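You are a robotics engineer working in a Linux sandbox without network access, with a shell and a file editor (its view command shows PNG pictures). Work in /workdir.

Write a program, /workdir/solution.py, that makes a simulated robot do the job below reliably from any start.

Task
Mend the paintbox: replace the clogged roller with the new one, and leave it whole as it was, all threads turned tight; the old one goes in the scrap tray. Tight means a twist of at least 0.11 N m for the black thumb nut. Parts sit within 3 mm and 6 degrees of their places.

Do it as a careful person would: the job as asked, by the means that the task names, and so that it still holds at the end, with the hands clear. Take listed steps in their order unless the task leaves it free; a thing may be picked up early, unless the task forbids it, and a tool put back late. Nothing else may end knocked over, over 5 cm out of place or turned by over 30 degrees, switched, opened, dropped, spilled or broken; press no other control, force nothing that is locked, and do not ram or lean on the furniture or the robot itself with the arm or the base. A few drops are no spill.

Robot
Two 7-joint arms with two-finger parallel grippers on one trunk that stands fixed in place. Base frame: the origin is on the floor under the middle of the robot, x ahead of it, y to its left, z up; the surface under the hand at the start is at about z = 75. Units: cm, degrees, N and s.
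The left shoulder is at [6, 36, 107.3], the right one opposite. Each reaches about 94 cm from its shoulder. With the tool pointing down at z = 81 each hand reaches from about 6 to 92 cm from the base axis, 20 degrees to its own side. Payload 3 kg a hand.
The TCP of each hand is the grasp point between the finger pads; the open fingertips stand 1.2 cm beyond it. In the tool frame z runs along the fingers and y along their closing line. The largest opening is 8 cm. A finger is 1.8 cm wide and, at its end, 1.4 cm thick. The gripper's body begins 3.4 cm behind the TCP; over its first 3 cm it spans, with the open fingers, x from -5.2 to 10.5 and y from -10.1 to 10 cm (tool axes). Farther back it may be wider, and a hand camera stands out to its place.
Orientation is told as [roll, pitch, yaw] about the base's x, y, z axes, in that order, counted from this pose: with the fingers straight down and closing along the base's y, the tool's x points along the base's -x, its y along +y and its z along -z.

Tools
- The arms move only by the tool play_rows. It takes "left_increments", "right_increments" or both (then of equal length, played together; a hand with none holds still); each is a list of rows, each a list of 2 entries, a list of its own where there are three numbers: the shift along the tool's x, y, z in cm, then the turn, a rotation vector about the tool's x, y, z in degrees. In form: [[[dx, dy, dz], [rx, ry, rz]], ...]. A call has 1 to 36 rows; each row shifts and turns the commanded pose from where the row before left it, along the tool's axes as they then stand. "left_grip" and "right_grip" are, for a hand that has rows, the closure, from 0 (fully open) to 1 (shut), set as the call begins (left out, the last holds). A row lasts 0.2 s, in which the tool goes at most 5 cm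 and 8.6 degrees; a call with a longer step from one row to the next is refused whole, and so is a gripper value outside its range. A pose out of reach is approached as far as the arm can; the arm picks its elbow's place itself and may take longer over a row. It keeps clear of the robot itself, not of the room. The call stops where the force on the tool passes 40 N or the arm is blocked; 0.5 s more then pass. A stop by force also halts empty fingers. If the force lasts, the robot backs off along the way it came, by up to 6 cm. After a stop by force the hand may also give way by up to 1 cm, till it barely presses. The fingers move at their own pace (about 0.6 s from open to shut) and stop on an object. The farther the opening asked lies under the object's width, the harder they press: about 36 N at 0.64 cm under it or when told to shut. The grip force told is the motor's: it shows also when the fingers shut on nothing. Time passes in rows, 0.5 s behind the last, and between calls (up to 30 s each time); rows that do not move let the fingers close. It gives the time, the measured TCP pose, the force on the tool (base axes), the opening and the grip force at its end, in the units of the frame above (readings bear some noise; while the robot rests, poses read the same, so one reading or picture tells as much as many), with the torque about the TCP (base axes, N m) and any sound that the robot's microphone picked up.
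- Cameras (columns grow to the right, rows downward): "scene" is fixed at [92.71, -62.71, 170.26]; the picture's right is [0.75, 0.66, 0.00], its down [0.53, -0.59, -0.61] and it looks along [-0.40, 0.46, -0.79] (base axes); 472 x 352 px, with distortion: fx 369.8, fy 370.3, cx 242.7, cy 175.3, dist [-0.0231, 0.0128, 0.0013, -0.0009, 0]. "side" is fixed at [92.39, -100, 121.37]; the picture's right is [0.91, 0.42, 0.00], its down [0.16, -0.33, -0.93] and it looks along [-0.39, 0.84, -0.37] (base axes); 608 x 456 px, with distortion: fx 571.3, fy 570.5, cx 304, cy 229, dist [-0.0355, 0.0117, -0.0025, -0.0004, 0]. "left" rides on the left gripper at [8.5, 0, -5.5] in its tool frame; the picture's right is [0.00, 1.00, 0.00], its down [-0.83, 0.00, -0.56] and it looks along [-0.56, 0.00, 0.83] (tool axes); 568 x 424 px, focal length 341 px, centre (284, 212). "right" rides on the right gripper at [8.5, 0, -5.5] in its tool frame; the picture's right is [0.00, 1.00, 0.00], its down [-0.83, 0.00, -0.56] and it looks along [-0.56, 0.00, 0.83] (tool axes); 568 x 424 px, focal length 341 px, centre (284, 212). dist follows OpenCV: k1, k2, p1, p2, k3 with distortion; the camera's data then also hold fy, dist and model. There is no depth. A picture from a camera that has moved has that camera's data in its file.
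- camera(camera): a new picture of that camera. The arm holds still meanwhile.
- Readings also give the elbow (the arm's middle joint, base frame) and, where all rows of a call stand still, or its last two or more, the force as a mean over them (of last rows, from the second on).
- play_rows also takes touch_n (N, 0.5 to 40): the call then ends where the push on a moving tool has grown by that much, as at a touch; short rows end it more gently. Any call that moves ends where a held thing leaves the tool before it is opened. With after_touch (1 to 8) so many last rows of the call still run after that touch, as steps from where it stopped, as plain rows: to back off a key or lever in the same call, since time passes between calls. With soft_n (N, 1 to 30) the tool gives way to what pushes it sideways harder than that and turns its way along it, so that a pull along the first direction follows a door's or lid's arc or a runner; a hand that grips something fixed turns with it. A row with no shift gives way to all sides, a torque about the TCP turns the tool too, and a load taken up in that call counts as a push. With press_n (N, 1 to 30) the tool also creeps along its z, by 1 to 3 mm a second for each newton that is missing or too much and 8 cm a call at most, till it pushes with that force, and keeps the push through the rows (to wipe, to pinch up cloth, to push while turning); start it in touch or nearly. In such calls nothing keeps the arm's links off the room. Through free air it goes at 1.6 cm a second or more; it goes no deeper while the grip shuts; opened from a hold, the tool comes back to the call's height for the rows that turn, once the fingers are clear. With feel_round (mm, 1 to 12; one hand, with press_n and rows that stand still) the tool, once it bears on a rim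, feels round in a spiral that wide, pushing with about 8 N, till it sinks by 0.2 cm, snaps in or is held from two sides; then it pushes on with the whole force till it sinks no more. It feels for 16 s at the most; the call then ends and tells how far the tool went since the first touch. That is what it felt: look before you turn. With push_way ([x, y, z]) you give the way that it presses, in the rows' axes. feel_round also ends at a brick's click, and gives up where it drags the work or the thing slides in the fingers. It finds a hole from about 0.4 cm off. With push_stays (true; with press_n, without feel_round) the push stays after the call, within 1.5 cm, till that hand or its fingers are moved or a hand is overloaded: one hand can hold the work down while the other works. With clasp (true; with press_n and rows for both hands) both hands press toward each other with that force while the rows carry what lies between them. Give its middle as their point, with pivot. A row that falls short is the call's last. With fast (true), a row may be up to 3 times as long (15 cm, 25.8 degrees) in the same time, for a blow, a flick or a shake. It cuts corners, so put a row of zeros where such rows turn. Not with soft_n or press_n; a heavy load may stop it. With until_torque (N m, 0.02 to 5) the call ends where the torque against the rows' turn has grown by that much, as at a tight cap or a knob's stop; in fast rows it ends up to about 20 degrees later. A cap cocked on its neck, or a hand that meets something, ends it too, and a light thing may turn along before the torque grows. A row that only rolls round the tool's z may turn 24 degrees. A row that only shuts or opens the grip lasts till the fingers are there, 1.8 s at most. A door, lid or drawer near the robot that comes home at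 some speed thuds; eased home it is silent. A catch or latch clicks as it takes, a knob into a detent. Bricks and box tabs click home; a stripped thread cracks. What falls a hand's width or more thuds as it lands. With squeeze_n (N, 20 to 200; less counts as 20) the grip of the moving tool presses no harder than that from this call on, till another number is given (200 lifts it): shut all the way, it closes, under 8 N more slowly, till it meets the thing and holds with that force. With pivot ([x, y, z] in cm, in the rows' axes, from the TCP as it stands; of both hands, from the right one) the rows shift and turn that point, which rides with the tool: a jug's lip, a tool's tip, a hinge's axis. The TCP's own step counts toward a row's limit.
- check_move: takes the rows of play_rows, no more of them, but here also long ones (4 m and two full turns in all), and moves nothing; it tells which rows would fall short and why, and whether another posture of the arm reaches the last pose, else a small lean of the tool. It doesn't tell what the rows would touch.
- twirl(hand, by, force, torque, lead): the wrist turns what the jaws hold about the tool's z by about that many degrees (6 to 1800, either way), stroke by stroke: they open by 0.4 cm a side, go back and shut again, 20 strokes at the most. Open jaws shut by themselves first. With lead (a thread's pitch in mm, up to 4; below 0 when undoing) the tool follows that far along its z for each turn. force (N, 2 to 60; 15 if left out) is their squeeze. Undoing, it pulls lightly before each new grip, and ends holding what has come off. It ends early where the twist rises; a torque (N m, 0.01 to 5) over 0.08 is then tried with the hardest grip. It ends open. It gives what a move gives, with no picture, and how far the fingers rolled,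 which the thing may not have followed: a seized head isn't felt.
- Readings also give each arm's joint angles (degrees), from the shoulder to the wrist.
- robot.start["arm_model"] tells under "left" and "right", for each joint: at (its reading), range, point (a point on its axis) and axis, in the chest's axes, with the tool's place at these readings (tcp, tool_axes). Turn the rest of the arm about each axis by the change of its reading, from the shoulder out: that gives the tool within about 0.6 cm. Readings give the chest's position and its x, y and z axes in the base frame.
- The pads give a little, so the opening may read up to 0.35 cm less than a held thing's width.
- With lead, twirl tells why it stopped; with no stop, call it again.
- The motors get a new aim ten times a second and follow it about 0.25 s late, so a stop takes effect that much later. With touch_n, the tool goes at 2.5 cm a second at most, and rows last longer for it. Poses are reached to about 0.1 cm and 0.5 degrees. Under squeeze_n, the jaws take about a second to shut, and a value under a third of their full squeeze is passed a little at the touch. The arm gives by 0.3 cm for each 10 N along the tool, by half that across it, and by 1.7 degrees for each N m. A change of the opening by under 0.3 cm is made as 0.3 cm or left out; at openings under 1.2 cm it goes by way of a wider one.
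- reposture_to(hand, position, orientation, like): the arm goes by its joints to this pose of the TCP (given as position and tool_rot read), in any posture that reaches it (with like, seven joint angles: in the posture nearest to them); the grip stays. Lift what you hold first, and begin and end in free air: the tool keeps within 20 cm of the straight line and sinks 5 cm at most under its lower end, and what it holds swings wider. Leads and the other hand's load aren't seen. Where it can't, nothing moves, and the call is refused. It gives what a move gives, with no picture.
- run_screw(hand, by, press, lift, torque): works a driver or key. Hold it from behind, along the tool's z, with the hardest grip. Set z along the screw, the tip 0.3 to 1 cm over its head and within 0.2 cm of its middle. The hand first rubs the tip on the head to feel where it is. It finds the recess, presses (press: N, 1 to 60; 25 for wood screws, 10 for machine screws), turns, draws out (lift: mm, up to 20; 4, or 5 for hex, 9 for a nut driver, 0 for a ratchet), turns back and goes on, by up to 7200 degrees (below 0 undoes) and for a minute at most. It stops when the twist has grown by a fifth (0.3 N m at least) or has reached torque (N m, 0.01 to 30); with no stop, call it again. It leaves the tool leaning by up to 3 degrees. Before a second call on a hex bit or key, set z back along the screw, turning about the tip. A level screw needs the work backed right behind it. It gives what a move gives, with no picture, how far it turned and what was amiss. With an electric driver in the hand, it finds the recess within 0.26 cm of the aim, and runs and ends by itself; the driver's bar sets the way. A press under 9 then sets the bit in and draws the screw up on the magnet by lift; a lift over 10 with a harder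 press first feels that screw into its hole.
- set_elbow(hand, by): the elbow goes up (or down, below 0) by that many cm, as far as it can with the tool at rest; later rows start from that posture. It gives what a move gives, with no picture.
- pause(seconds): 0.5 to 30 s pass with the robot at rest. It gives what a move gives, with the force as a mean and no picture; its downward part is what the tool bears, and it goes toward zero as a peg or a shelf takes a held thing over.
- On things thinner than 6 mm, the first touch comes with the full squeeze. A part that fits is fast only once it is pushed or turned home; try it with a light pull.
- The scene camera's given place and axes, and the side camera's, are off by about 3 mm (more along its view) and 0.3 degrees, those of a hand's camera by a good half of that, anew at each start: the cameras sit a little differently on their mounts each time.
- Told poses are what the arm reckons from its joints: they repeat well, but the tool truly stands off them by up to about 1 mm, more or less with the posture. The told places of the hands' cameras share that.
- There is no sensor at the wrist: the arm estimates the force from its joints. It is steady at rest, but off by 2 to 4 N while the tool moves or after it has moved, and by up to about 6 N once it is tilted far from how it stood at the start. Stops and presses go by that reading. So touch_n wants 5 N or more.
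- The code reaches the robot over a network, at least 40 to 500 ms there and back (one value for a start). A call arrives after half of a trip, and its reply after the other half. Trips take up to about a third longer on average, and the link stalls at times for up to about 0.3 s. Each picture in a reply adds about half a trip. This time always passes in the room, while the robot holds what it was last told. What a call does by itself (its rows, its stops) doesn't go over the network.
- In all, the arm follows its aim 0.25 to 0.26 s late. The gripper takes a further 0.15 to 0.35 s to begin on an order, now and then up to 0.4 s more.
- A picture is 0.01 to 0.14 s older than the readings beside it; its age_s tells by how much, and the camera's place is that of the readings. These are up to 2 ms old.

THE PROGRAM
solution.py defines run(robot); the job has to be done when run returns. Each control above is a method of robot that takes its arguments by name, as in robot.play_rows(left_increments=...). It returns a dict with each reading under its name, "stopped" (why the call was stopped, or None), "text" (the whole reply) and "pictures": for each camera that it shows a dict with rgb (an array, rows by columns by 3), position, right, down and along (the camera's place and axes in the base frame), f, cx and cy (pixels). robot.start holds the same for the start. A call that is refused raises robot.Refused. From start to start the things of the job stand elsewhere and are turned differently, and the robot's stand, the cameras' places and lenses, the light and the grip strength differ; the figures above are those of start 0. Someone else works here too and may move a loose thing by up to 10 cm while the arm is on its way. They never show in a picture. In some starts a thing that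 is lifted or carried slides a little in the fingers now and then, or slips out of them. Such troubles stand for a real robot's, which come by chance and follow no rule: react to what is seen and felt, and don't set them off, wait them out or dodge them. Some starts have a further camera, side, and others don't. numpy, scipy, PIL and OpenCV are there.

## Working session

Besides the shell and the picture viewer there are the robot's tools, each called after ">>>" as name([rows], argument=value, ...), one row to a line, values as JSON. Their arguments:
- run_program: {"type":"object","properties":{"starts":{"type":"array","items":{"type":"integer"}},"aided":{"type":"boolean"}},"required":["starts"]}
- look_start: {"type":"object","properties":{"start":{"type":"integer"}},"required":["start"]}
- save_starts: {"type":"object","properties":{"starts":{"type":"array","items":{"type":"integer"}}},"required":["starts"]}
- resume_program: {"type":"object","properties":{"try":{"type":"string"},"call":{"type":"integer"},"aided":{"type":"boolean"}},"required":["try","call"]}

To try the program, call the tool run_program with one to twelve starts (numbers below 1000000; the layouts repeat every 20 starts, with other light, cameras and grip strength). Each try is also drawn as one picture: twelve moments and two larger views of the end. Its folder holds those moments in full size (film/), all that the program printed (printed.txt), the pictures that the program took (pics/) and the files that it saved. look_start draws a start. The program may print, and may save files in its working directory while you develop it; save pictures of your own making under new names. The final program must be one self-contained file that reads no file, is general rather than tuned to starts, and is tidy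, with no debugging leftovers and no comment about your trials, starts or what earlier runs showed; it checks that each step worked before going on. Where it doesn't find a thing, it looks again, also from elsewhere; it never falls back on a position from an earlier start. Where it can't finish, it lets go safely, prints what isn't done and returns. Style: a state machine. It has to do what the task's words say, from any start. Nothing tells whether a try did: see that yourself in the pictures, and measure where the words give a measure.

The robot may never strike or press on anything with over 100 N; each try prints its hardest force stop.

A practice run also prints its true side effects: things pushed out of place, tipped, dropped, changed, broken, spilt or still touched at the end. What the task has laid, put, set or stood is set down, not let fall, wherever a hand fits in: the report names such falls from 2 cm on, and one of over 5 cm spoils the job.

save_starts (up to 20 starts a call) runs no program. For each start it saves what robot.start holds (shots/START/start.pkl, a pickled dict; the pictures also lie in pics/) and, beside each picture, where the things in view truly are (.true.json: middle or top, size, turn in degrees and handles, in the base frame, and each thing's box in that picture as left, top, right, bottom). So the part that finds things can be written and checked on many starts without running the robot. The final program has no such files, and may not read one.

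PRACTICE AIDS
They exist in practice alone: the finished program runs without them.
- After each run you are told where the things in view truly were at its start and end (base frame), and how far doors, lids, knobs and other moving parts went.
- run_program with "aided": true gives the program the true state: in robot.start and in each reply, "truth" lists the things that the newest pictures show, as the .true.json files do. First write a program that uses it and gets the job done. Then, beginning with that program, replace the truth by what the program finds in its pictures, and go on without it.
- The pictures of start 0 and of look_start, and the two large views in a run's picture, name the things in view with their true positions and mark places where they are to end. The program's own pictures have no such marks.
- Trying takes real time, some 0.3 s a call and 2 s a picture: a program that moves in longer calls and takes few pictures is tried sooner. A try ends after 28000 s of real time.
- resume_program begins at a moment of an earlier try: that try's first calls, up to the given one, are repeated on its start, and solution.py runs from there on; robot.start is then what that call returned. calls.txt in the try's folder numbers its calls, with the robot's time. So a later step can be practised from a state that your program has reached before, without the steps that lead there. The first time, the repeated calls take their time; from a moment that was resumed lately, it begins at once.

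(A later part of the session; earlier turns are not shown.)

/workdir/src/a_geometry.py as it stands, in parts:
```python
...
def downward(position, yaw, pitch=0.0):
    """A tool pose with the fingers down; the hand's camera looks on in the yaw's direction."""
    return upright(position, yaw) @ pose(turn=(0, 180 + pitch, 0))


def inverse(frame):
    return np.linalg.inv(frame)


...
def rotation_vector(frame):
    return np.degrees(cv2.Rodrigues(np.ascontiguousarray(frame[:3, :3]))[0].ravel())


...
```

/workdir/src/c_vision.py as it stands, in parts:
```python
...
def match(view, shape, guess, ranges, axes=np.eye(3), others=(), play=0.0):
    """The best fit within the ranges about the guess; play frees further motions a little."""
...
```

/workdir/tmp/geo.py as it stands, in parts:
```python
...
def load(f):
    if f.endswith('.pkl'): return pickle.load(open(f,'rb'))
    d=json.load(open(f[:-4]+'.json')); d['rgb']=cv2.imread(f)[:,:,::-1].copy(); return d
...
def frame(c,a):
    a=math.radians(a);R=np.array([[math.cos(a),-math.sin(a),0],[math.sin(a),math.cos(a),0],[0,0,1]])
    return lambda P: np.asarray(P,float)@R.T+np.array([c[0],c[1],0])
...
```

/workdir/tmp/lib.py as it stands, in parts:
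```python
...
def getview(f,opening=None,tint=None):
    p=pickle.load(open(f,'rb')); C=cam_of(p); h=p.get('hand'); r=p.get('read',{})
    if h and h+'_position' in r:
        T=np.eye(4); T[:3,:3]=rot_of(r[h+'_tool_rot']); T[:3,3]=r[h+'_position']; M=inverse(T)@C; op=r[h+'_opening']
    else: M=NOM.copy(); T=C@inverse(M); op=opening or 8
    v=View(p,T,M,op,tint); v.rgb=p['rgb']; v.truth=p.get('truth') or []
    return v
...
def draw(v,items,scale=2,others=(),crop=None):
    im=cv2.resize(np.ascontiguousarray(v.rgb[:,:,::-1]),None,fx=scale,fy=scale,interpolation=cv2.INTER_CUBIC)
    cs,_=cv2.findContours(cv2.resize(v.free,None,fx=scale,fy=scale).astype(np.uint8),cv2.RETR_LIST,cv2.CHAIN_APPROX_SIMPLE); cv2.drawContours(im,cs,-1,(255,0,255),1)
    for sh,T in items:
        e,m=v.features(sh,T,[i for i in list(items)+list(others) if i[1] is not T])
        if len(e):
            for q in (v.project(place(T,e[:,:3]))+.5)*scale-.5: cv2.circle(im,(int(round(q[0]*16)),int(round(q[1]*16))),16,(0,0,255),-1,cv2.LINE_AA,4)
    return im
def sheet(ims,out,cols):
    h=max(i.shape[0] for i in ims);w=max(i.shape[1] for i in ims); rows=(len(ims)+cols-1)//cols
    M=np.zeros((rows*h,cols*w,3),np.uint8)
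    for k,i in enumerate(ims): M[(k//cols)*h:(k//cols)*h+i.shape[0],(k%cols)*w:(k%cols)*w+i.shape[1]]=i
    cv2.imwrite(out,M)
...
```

View /workdir/tmp/a.png

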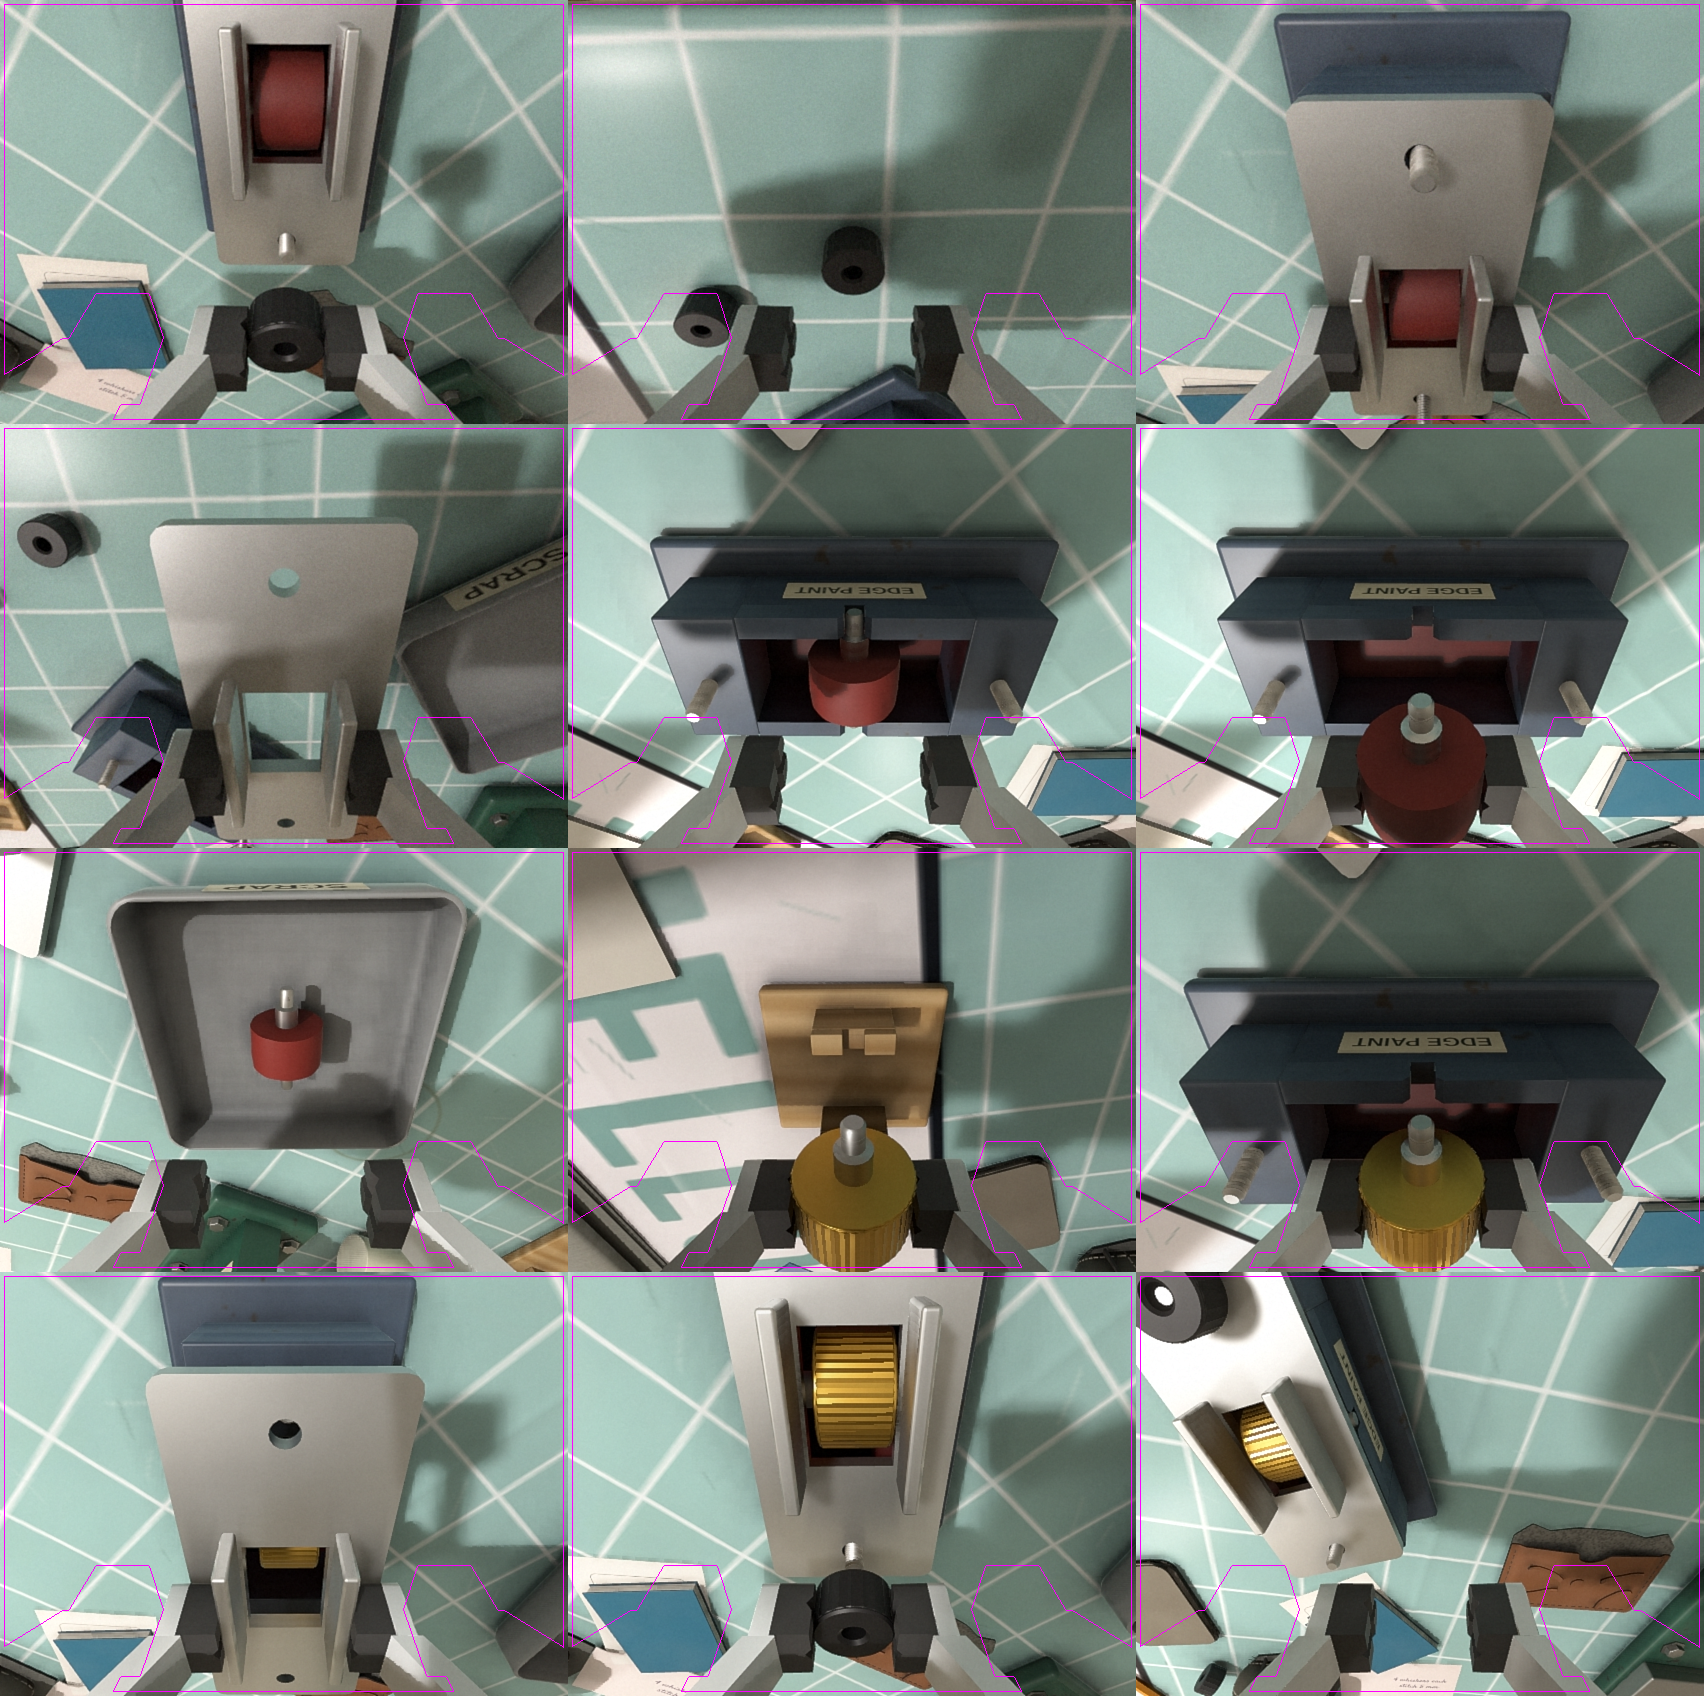

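```bash
cd /workdir; cat > tmp/t13.py <<'E'
exec(open('tmp/lib.py').read())
ims=[]
def inhand(n,shape,op,nominal,rng):
    v=getview(f'runs/{n}.pkl',op); t=time.time()
    g=v.tool@nominal
    f=match(v,shape,g,rng,axes=v.tool[:3,:3],play=np.array([0,.1,0,.5,0,.5]))
    L=inverse(v.tool)@f.frame
    print(n,'d',(L-nominal)[:3,3].round(3),rotation_vector(L@inverse(nominal)).round(1),'sup %.2f col %.2f shown %.2f'%(f.support,f.colour,f.shown),'%.1fs'%(time.time()-t), 'world',f.frame[:3,3].round(2))
    ims.append(draw(v,[(shape,f.frame)],2)[400:848,300:840])
    return v,f
def grip(dz,yaw): return inverse(downward((0,0,dz),yaw))
for n in ('008_start0/nut_hand1','008_start0/nut_hand-1','009_start0/nb1','009_start0/nb-1'): inhand(n,NUT,2.12,grip(.75,0),(.6,0,.6,0,15,0))
for n in ('008_start0/cover1','008_start0/cover3','009_start0/c0'): inhand(n,COVER,3.38,grip(1.95,0),(.6,0,.6,0,8,0))
for n in ('009_start0/r1','009_start0/r2','009_start0/r3'): inhand(n,OLD_ROLLER,3.12,grip(.4,-90),(.6,0,.6,0,15,0))
for n in ('009_start0/r6','009_start0/r7'): inhand(n,NEW_ROLLER,3.12,grip(.4,-90),(.6,0,.6,0,15,0))
sheet(ims,'tmp/a.png',4)
E
python3 tmp/t13.py
```

```text
008_start0/nut_hand1 d [ 0.082  0.046 -0.017] [-0.  -0.8 -0. ] sup 0.85 col 1.00 shown 0.72 0.0s world [52.46  6.23 83.78]
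008_start0/nut_hand-1 d [ 0.215  0.058 -0.145] [ 0.1  2.7 -0. ] sup 0.82 col 0.96 shown 0.70 0.0s world [44.92 -1.17 83.87]
009_start0/nb1 d [ 0.064  0.044 -0.374] [-0.1 -1.  -0. ] sup 0.86 col 0.99 shown 0.68 0.0s world [52.57  6.3  82.23]
009_start0/nb-1 d [ 0.247  0.05  -0.421] [ 0.1  2.8 -0. ] sup 0.83 col 0.99 shown 0.68 0.0s world [45.04 -1.14 82.22]
008_start0/cover1 d [-0.01   0.041  0.005] [ 0.   0.1 -0.4] sup 0.91 col 0.88 shown 0.64 0.1s world [48.82  2.56 79.04]
008_start0/cover3 d [-0.009  0.025  0.009] [ 0.1  0.2 -0.3] sup 0.94 col 0.88 shown 0.65 0.1s world [36.    9.1  84.09]
009_start0/c0 d [ 0.056  0.044 -0.307] [-0.2  0.  -0.2] sup 0.96 col 0.84 shown 0.60 0.1s world [48.89  2.61 81.34]
009_start0/r1 d [ 0.224  0.016 -0.119] [0.  6.  0.1] sup 0.60 col 0.62 shown 0.72 0.1s world [48.84  2.83 78.58]
009_start0/r2 d [ 0.039  0.034 -0.176] [-0.   0.8 -0.1] sup 0.84 col 0.89 shown 0.69 0.1s world [48.93  2.7  82.64]
009_start0/r3 d [ 0.055  0.041 -0.221] [-0.  -0.2 -0.3] sup 0.85 col 0.92 shown 0.69 0.1s world [39.81 23.33 85.8 ]
009_start0/r6 d [ 0.098  0.041 -0.195] [-0.  -0.7 -0.2] sup 0.93 col 0.89 shown 0.73 0.1s world [ 56.2  -17.31  81.92]
009_start0/r7 d [ 0.106  0.039 -0.2  ] [ 0.  -0.3 -0.2] sup 0.86 col 0.85 shown 0.73 0.1s world [48.9   2.74 80.72]
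```

View /workdir/tmp/a.png

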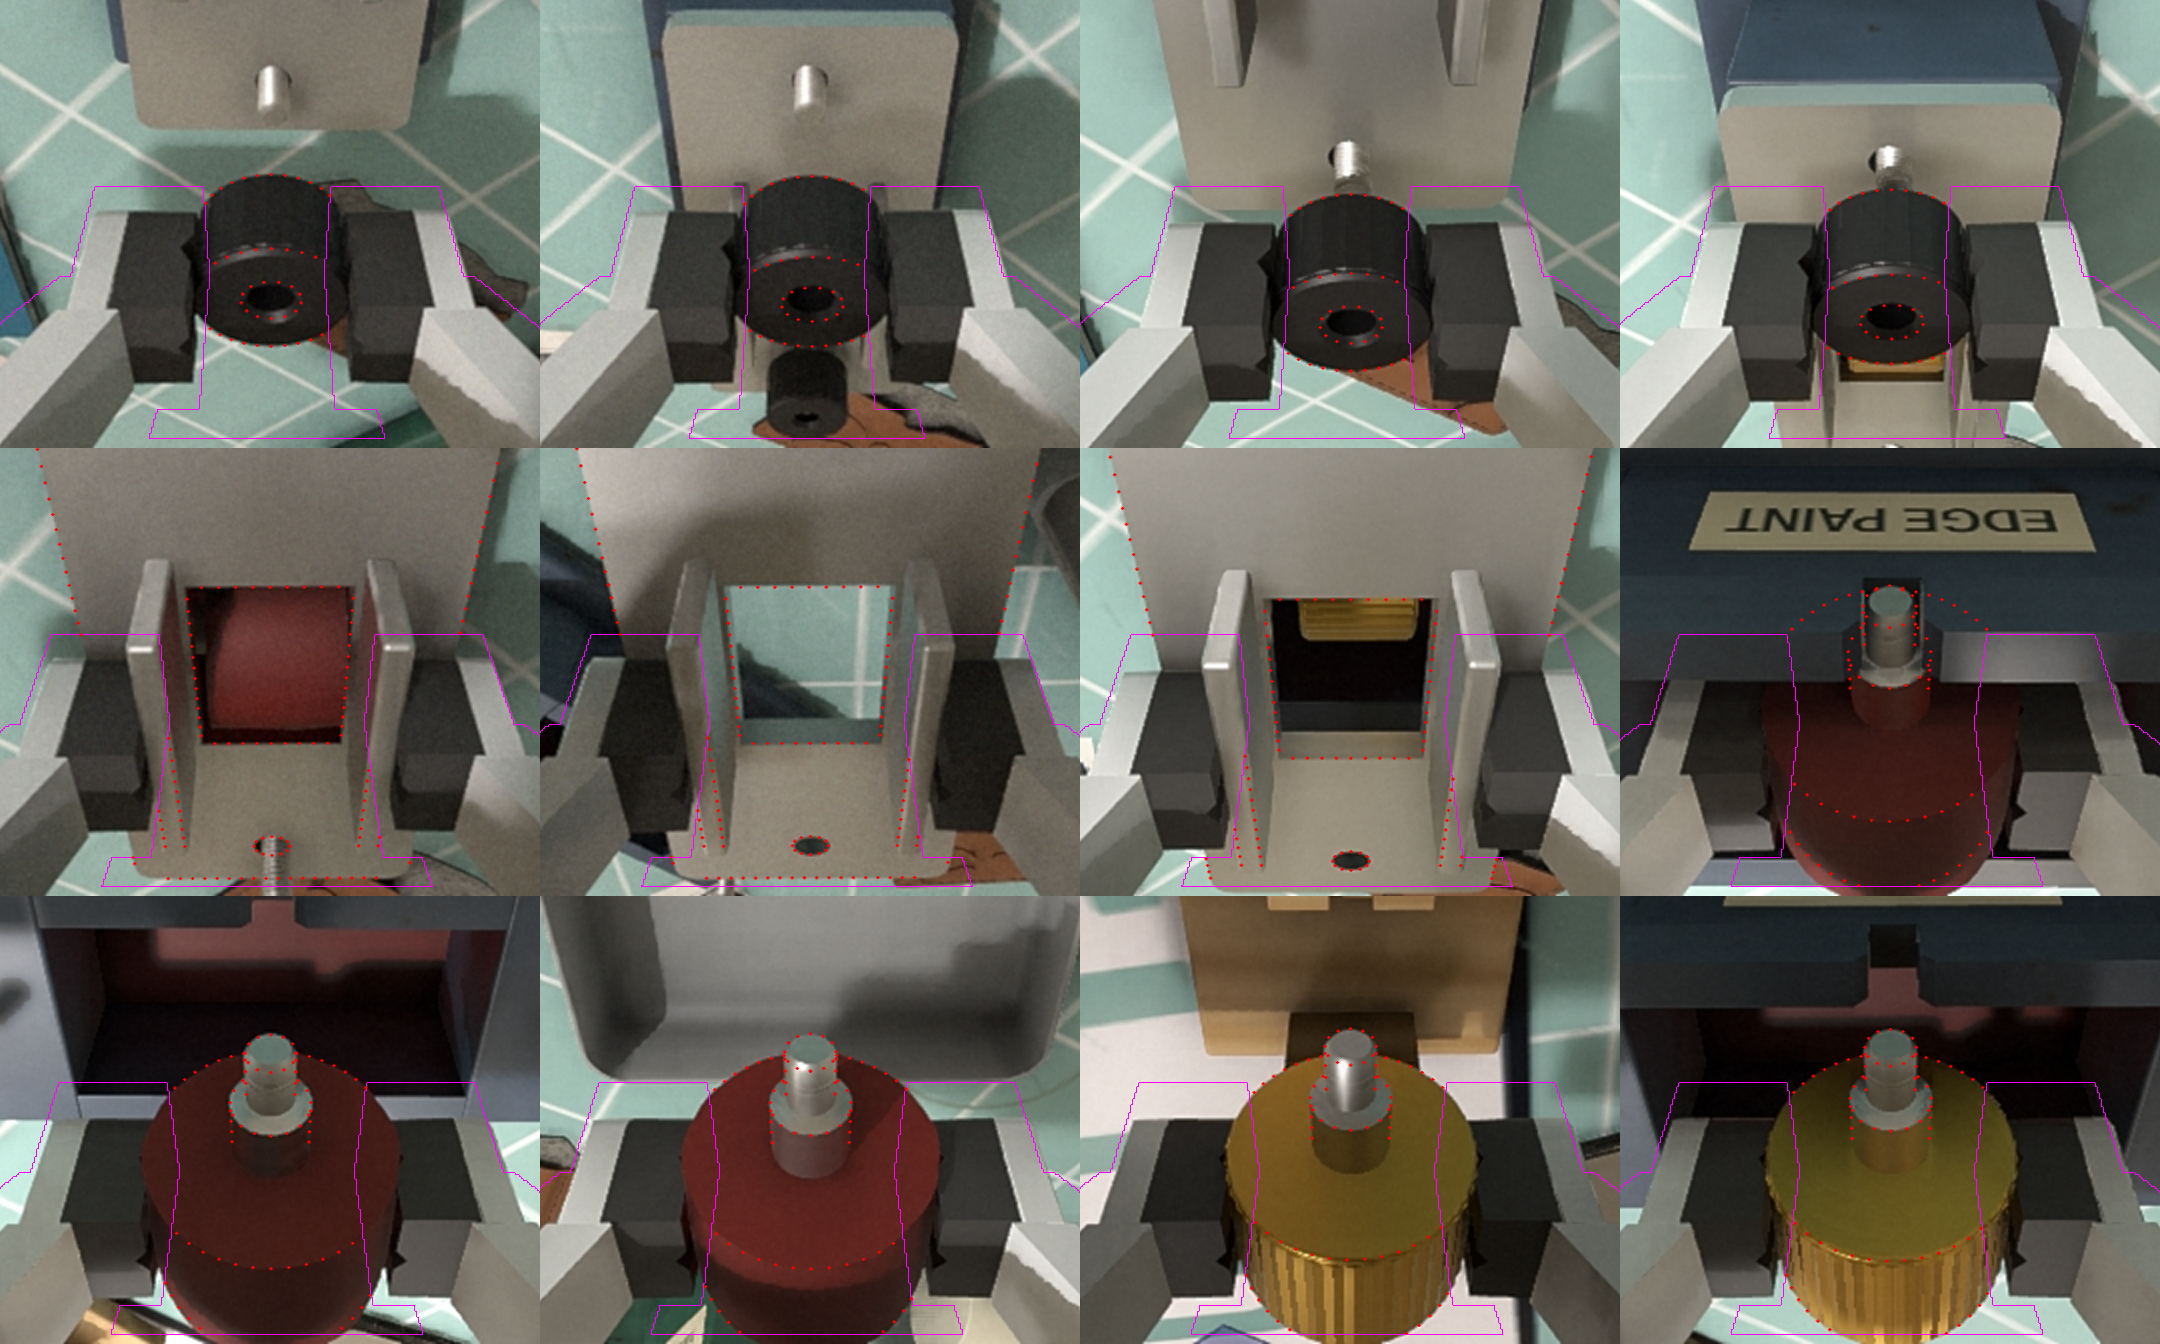

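```bash
cd /workdir; ls runs; cat runs/009_start0/printed.txt | cut -c1-330 | head -70; python3 - <<'E'
import pickle
st=pickle.load(open('shots/0/start.pkl','rb')); print(st.keys()); print(st['arm_model']['left']['range'], st['arm_model']['right']['range']); print({k:v for k,v in st['pictures']['left'].items() if k!='rgb'})
E
```

```text
002_start0
003_start0
004_start0
005_start0
006_start0
007_start0
008_start0
009_start0
010_start21
010_start24
010_start26
010_start27
010_start28
010_start30
010_start31
010_start33
parked 230.7 [29.82, -39.85, 115.08] e [0. 0. 0.] [0.0, -0.1, -0.3] F [-1.3, -2.0, 2.5] T -0.18 op 4.97 0.1 J7 9.0 
   TRUTH [('paintbox', [48.9, 2.6, 77.8], 45.0, 0), ('new rolle', [56.2, -17.4, 77.7], 81.0, 0), ('clogged r', [48.9, 2.6, 78.4], 44.0, 0)]
at old 238.7 [48.91, 2.59, 78.86] e [0.01 0.03 0.05] [-0.2, 0.3, -45.2] F [-1.7, -0.9, -0.8] T 0.02 op 4.0 0.0 J7 4.9 
grip 240.1 [48.92, 2.6, 78.86] e [0.02 0.04 0.05] [-0.2, 0.2, -45.2] F [-1.6, -0.9, -0.8] T 0.01 op 3.12 28.5 J7 4.9 
   TRUTH [('paintbox', [48.9, 2.6, 77.8], 45.0, 0), ('new rolle', [56.2, -17.4, 77.7], 81.0, 0), ('clogged r', [48.9, 2.6, 78.4], 45.0, 0)]
lifted 242.6 [48.87, 2.55, 82.87] e [-0.02 -0.01  0.05] [-0.1, 0.3, -45.2] F [-0.9, 0.8, -2.2] T -0.07 op 3.12 28.3 J7 2.8 
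   TRUTH [('paintbox', [48.9, 2.6, 77.8], 45.0, 0), ('new rolle', [56.2, -17.4, 77.7], 81.0, 0), ('clogged r', [48.9, 2.6, 82.5], 45.0, 0)]
   TRUTH [('paintbox', [48.9, 2.6, 77.8], 45.0, 0), ('new rolle', [56.2, -17.4, 77.7], 81.0, 0), ('clogged r', [39.9, 23.2, 85.6], 121.0, 1)]
down 249.8 [39.87, 23.15, 77.41] e [0. 0. 0.] [-0.2, -0.3, 30.7] F [-0.6, 0.2, -0.8] T 0.01 op 3.12 28.0 J7 60.2 stopped in row 5 (left hand): the force on the tool changed by as much as was asked; the commanded pose now lies on the row's line, as far along as the tool got
   TRUTH [('paintbox', [48.9, 2.6, 77.8], 45.0, 0), ('new rolle', [56.2, -17.4, 77.7], 81.0, 0), ('clogged r', [39.8, 23.2, 77.0], 121.0, 4)]
   TRUTH [('paintbox', [48.9, 2.6, 77.8], 45.0, 0), ('new rolle', [56.2, -17.4, 77.7], 81.0, 0), ('clogged r', [39.8, 23.2, 77.0], 121.0, 4)]
at new 258.9 [56.25, -17.42, 78.16] e [ 0.04 -0.01  0.05] [0.0, 0.4, -8.8] F [-0.3, 0.3, -0.8] T -0.02 op 5.02 0.0 J7 46.7 
grip 260.6 [56.25, -17.41, 78.17] e [ 0.04 -0.    0.06] [0.0, 0.4, -8.8] F [0.0, 0.1, -0.8] T -0.01 op 3.12 28.2 J7 46.8 
lifted 262.9 [56.25, -17.45, 82.15] e [ 0.03 -0.03  0.03] [0.0, 0.4, -8.8] F [-1.0, -0.7, -3.6] T -0.04 op 3.12 28.5 J7 46.4 
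   TRUTH [('paintbox', [48.9, 2.6, 77.8], 45.0, 0), ('new rolle', [56.2, -17.5, 81.7], 81.0, 0), ('clogged r', [39.8, 23.2, 77.0], 121.0, 4)]
   TRUTH [('paintbox', [48.9, 2.6, 77.8], 45.0, 0), ('new rolle', [48.9, 2.5, 80.5], 45.0, 1), ('clogged r', [39.8, 23.2, 77.0], 121.0, 4)]
down 273.2 [48.9, 2.62, 78.9] e [0. 0. 0.] [0.2, -0.2, -45.4] F [-0.4, 0.4, -1.0] T 0.07 op 3.12 28.0 J7 10.6 stopped in row 9 (left hand): the force on the tool changed by as much as was asked; the commanded pose now lies on the row's line, as far along as the tool got
   TRUTH [('paintbox', [48.9, 2.6, 77.8], 45.0, 0), ('new rolle', [48.9, 2.6, 78.4], 45.0, 0), ('clogged r', [39.8, 23.2, 77.0], 121.0, 4)]
grip cover 283.3 [36.02, 8.96, 76.98] e [-0.04 -0.03  0.03] [0.0, 0.0, 0.0] F [-1.0, -0.1, -1.8] T 0.05 op 3.38 28.8 J7 61.9 
   TRUTH [('paintbox', [48.9, 2.6, 77.8], 45.0, 0), ('roller co', [49.0, 2.6, 82.1], 45.0, 0)]
down 292.0 [48.91, 2.55, 80.97] e [0. 0. 0.] [0.1, 0.0, 44.6] F [-1.5, 0.3, -0.7] T 0.02 op 3.38 28.6 J7 93.9 stopped in row 17 (left hand): the force on the tool changed by as much as was asked; the commanded pose now lies on the row's line, as far along as the tool got
   TRUTH [('paintbox', [48.9, 2.6, 77.8], 45.0, 0), ('roller co', [49.0, 2.6, 80.0], 45.0, 0)]
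   TRUTH [('paintbox', [48.9, 2.6, 77.8], 45.0, 0), ('black thu', [45.2, -1.1, 81.8], 163.0, 0), ('black thu', [32.9, -2.0, 75.7], 118.0, 0)]
nut down 307.1 [45.14, -1.09, 81.57] e [0. 0. 0.] [0.1, -0.1, 44.4] F [-0.5, 1.0, -0.8] T -0.01 op 2.13 17.4 J7 99.0 stopped in row 8 (left hand): the force on the tool changed by as much as was asked; the commanded pose now lies on the row's line, as far along as the tool got
back 310.5 [45.13, -1.1, 81.77] e [0. 0. 0.] [0.2, 0.0, 122.2] F [-1.9, 5.4, -0.9] T 0.09 op 2.13 16.9 J7 118.9 left hand out of reach, approached as far as the arm can: row 5 (row 5: joint 7 at its end (1 is at the shoulder); short by 0.0 cm and 20.0 degrees)
turn 314.7 [45.09, -1.31, 81.68] e [-0.04 -0.21 -0.02] [0.1, -0.3, -117.8] F [-3.3, -3.8, -0.3] T -0.06 op 2.11 28.3 J7 -120.4 
   TRUTH [('paintbox', [48.8, 2.4, 77.8], 45.0, 0), ('black thu', [45.1, -1.2, 80.7], -75.0, 0), ('black thu', [32.9, -2.0, 75.7], 118.0, 0)]
turn 323.4 [45.09, -1.26, 81.54] e [-0.05 -0.17 -0.07] [-0.1, -0.3, -118.3] F [-5.2, -2.3, -0.3] T -0.16 op 2.13 28.3 J7 -121.0 
turn 332.1 [45.16, -1.16, 81.48] e [ 0.01 -0.07 -0.04] [-0.1, 0.0, -117.8] F [-1.0, 1.2, 0.7] T -0.11 op 2.11 27.2 J7 -120.5 
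turn 341.1 [45.16, -1.15, 81.38] e [ 0.01 -0.05 -0.07] [-0.2, -0.2, -118.3] F [-3.1, -1.6, -1.2] T -0.03 op 2.11 27.7 J7 -121.0 
turn 350.1 [45.14, -1.17, 81.28] e [-0.02 -0.08 -0.08] [0.0, -0.1, -118.3] F [-3.3, -1.3, -0.2] T 0.02 op 2.13 27.6 J7 -121.2 
turn 358.8 [45.16, -1.15, 81.28] e [ 0.   -0.06  0.  ] [-0.2, 0.1, -118.1] F [-0.9, 0.3, -0.9] T -0.07 op 2.11 28.6 J7 -120.8 
turn 367.5 [45.17, -1.14, 81.16] e [ 0.   -0.06 -0.04] [-0.2, -0.2, -118.3] F [-3.0, -1.1, -0.7] T 0.0 op 2.11 27.7 J7 -121.2 
turn 375.8 [45.16, -1.15, 81.11] e [-0.01 -0.07 -0.01] [0.0, -0.2, -118.1] F [-1.8, -1.7, -1.8] T -0.01 op 2.13 28.1 J7 -121.0 
   TRUTH [('paintbox', [48.9, 2.5, 77.8], 45.0, 0), ('black thu', [45.2, -1.2, 80.3], 44.0, 0), ('black thu', [32.9, -2.0, 75.7], 118.0, 0)]
turn 384.3 [45.18, -1.16, 81.04] e [ 0.01 -0.08 -0.01] [-0.1, -0.2, -117.9] F [-1.3, -0.5, -0.6] T -0.05 op 2.11 28.2 J7 -120.9 
   TRUTH [('paintbox', [48.9, 2.5, 77.8], 45.0, 0), ('black thu', [45.2, -1.2, 80.2], 165.0, 0), ('black thu', [32.9, -2.0, 75.7], 118.0, 0)]
turn 393.1 [45.17, -1.11, 80.97] e [-0.   -0.01 -0.01] [-0.1, 0.1, -117.9] F [1.4, -1.0, -1.4] T 0.08 op 2.13 28.8 J7 -120.8 
   TRUTH [('paintbox', [48.9, 2.5, 77.8], 45.0, 0), ('black thu', [45.2, -1.2, 80.2], 152.0, 0), ('black thu', [32.9, -2.0, 75.7], 118.0, 0)]
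   TRUTH [('paintbox', [48.9, 2.5, 77.8], 45.0, 0), ('black thu', [45.2, -1.2, 80.2], 152.0, 0), ('black thu', [32.9, -2.0, 75.7], 118.0, 0)]
   TRUTH [('paintbox', [48.9, 2.5, 77.8], 45.0, 0), ('black thu', [45.2, -1.2, 80.2], 152.0, 0), ('black thu', [52.7, 6.2, 81.9], 162.0, 0)]
nut down 410.1 [52.6, 6.18, 81.85] e [0. 0. 0.] [0.0, 0.1, 44.3] F [-0.5, -0.2, -1.0] T -0.02 op 2.16 17.9 J7 31.1 stopped in row 8 (left hand): the force on the tool changed by as much as was asked; the commanded pose now lies on the row's line, as far along as the tool got
back 412.9 [52.6, 5.93, 81.98] e [0. 0. 0.] [-0.1, 0.2, 131.8] F [-2.1, -0.2, -2.3] T -0.08 op 2.16 17.5 J7 118.7 left hand out of reach, approached as far as the arm can: row 5 (row 5: joint 7 at its end (1 is at the shoulder); short by 0.2 cm and 13.0 degrees)
turn 417.1 [52.59, 5.91, 82.01] e [-0.01 -0.02  0.1 ] [0.0, -0.1, -107.6] F [-0.9, 0.5, 1.1] T -0.06 op 2.13 28.4 J7 -120.5 
   TRUTH [('paintbox', [48.9, 2.5, 77.8], 45.0, 0), ('black thu', [45.2, -1.2, 80.2], 152.0, 0), ('black thu', [52.6, 5.8, 81.3], 10.0, 0)]
turn 426.1 [52.61, 5.94, 81.86] e [ 0.03 -0.02  0.02] [0.2, -0.1, -108.5] F [-0.2, 1.0, -0.5] T 0.01 op 0.0 28.0 J7 -121.5 
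turn 434.5 [52.59, 5.96, 81.8] e [ 0.01 -0.    0.02] [0.0, 0.0, -108.4] F [-1.6, 0.7, -1.5] T -0.03 op 0.0 26.2 J7 -121.3 
turn 443.4 [52.57, 5.94, 81.74] e [-0.01 -0.01  0.04] [0.1, 0.0, -108.4] F [-0.9, 1.6, -2.0] T -0.05 op 0.0 20.7 J7 -121.3 
turn 452.2 [52.6, 5.9, 81.62] e [ 0.02 -0.06 -0.01] [0.0, -0.2, -108.4] F [-1.2, 0.7, -1.6] T 0.09 op 0.0 20.9 J7 -121.4 
turn 460.9 [52.6, 5.9, 81.59] e [ 0.02 -0.07  0.03] [0.1, -0.3, -108.4] F [-1.1, 0.4, -0.5] T -0.02 op 0.0 20.7 J7 -121.5 
turn 469.6 [52.57, 5.91, 81.52] e [-0.01 -0.06  0.02] [0.1, -0.1, -108.5] F [-1.2, 1.2, -2.8] T -0.07 op 0.0 8.5 J7 -121.5 
turn 478.5 [52.58, 5.94, 81.4] e [-0.01 -0.03 -0.03] [0.0, -0.2, -108.5] F [-0.7, 0.3, -1.4] T 0.0 op 0.0 20.7 J7 -121.6 
   TRUTH [('paintbox', [51.2, 0.4, 77.8], 28.0, 0), ('black thu', [46.5, -2.0, 80.2], 135.0, 0), ('black thu', [76.9, -7.1, 76.1], 145.0, 90)]
turn 487.4 [52.56, 5.94, 81.37] e [-0.03 -0.03  0.01] [0.2, -0.2, -108.4] F [0.1, -0.1, -1.0] T 0.14 op 0.0 8.2 J7 -121.6 
   TRUTH [('paintbox', [51.2, 0.4, 77.8], 27.0, 0), ('black thu', [46.5, -2.0, 80.2], 135.0, 0), ('black thu', [76.9, -7.1, 76.1], 145.0, 90)]
turn 496.3 [52.59, 5.96, 81.27] e [ 0.01 -0.01 -0.01] [0.1, 0.0, -108.4] F [-1.2, -0.2, -1.4] T -0.02 op 0.0 20.9 J7 -121.4 
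   TRUTH [('paintbox', [51.2, 0.4, 77.8], 27.0, 0), ('black thu', [46.6, -2.0, 80.2], 135.0, 0), ('black thu', [76.9, -7.1, 76.1], 145.0, 90)]
   TRUTH [('paintbox', [51.2, 0.4, 77.8], 27.0, 0), ('black thu', [46.6, -2.0, 80.2], 135.0, 0), ('black thu', [76.9, -7.1, 76.1], 145.0, 90)]
dict_keys(['stopped', 'text', 'time', 'left_position', 'left_tool_rot', 'left_force', 'left_ft_torque', 'left_opening', 'left_grasp_force', 'left_joint angles', 'left_elbow', 'right_position', 'right_tool_rot', 'right_force', 'right_ft_torque', 'right_opening', 'right_grasp_force', 'right_joint angles', 'right_elbow', 'chest position', 'chest axes', 'pictures', 'arm_model'])
[[-164.0, 164.0], [-99.0, 99.0], [-164.0, 164.0], [6.0, 174.0], [-164.0, 164.0], [-33.0, 179.0], [-209.0, 119.0]] [[-164.0, 164.0], [-99.0, 99.0], [-164.0, 164.0], [6.0, 174.0], [-164.0, 164.0], [-33.0, 179.0], [-209.0, 119.0]]
{'position': array([ 51.45,  34.31, 109.12]), 'right': array([-0.0026,  1.    , -0.0017]), 'down': array([0.8265, 0.0031, 0.5629]), 'along': array([ 5.629e-01,  1.000e-04, -8.265e-01]), 'f': 340.7, 'cx': 284.0, 'cy': 212.0, 'age_s': 0.031}
```

```bash
cd /workdir; grep -ho "stopped[^|]*" runs/*/printed.txt | sed 's/[0-9.]\+/N/g' | sort | uniq -c | sort -rn | head -20; cat dev/e8.py; python3 - <<'E'
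import json,glob
for s in range(20):
    f=glob.glob(f'shots/{s}/pics/*scene.true.json')[0]; T=json.load(open(f)); T=T if isinstance(T,list) else T.get('things',T)
    print(s,[(t['name'][:8],[round(x) for x in t['centre'][:2]],t['yaw']) for t in T if t['name'] in('paintbox','new roller','scrap tin','rivet press ram','leaflet')])
E
```

```text
      5 stopped in row N (right hand): the force on the tool changed by as much as was asked; the commanded pose now lies on the row's line, as far along as the tool got
      5 stopped in row N (left hand): the force on the tool changed by as much as was asked; the commanded pose now lies on the row's line, as far along as the tool got
      2 stopped in row N (right hand): the torque grew by the amount asked; the commanded pose is now the measured one
      2 stopped in row N (right hand): the held thing left the tool; the commanded pose is now the measured one
      1 stopped: the twist at the wrist rose to the torque asked for
      1 stopped: the jaws are shut, and hold nothing
      1 stopped: the grip shut on nothing
      1 stopped: the force on the tool changed by as much as was asked; the commanded pose is now the measured one 
      1 stopped in row N (right hand): the force on the tool changed by as much as was asked; the commanded pose now lies on the row's line, as far along as the tool got J [N, N, N, N, -N, N, N]
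def run(robot):
    T = {t['name']: t for t in robot.start['truth']}
    L = Arm(robot, 'left'); B = Arm(robot, 'right')
    J = []
    def log(A): J.append((A.h, A.r[A.h+'_position'], A.r[A.h+'_tool_rot'], A.r[A.h+'_joint angles'], A.r[A.h+'_elbow']))
    for A, y in ((B, -22), (L, 20)):
        A.go([A.p[0], A.p[1], 120])
    for A, y in ((B, -22), (L, 20)):
        A.go([50, y, 120], down(0, 20)); log(A); A.pic(A.h+'_s0')
        A.go(A.p + [0, 4, 0]); A.pic(A.h+'_s1')
        A.go(A.p + [-4*math.cos(math.radians(14)), 0, -4*math.sin(math.radians(14))]); A.pic(A.h+'_s2')
        for t in A.last['truth']: T[t['name']] = t
    B.go([32, -48, 120], down(0)); log(B)
    c = np.array(T['paintbox']['centre']); a = T['paintbox']['yaw']; u = uv(a)
    def near(p, lim=77):
        d = np.array([p[0]-6, p[1]-36, 0]); n = np.linalg.norm(d)
        return np.array(p) - d/n*max(0, n-lim)
    L.go([45, 10, 105], down(0))
    L.go(near([c[0], c[1], 92]), down(a-90)); log(L); L.pic('box0', ('paintbox',))
    c = np.array(truth(L.last, 'paintbox')[0]['centre']); a = truth(L.last, 'paintbox')[0]['yaw']; u = uv(a)
    L.go(near([c[0], c[1], 85])); log(L); L.pic('box1')
    n = c + 5.2*u
    L.go(near([n[0], n[1], 83.5]), down(a-180), grip=3.2); log(L); L.pic('box2')
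    n = np.array(T['new roller']['centre']); b = T['new roller']['yaw']
    L.go(L.p + [0, 0, 8], down(0), grip=5)
    L.go(near([n[0], n[1]+2, 91]), down(b-90)); log(L); L.pic('new0', ('new roller',))
    if truth(L.last, 'new roller'): n = np.array(truth(L.last, 'new roller')[0]['centre'])
    L.go(near([n[0], n[1]+1, 84])); log(L); L.pic('new1', ('new roller',))
    n = T['scrap tin']['top']
    L.dz(7, 3); L.go([n[0], n[1], 91], down(0)); log(L); L.pic('tray0')
    pickle.dump((J, robot.start['arm_model']), open('joints.pkl', 'wb'))Traceback (most recent call last):
  File "<stdin>", line 4, in <module>
KeyError: 'centre'
```

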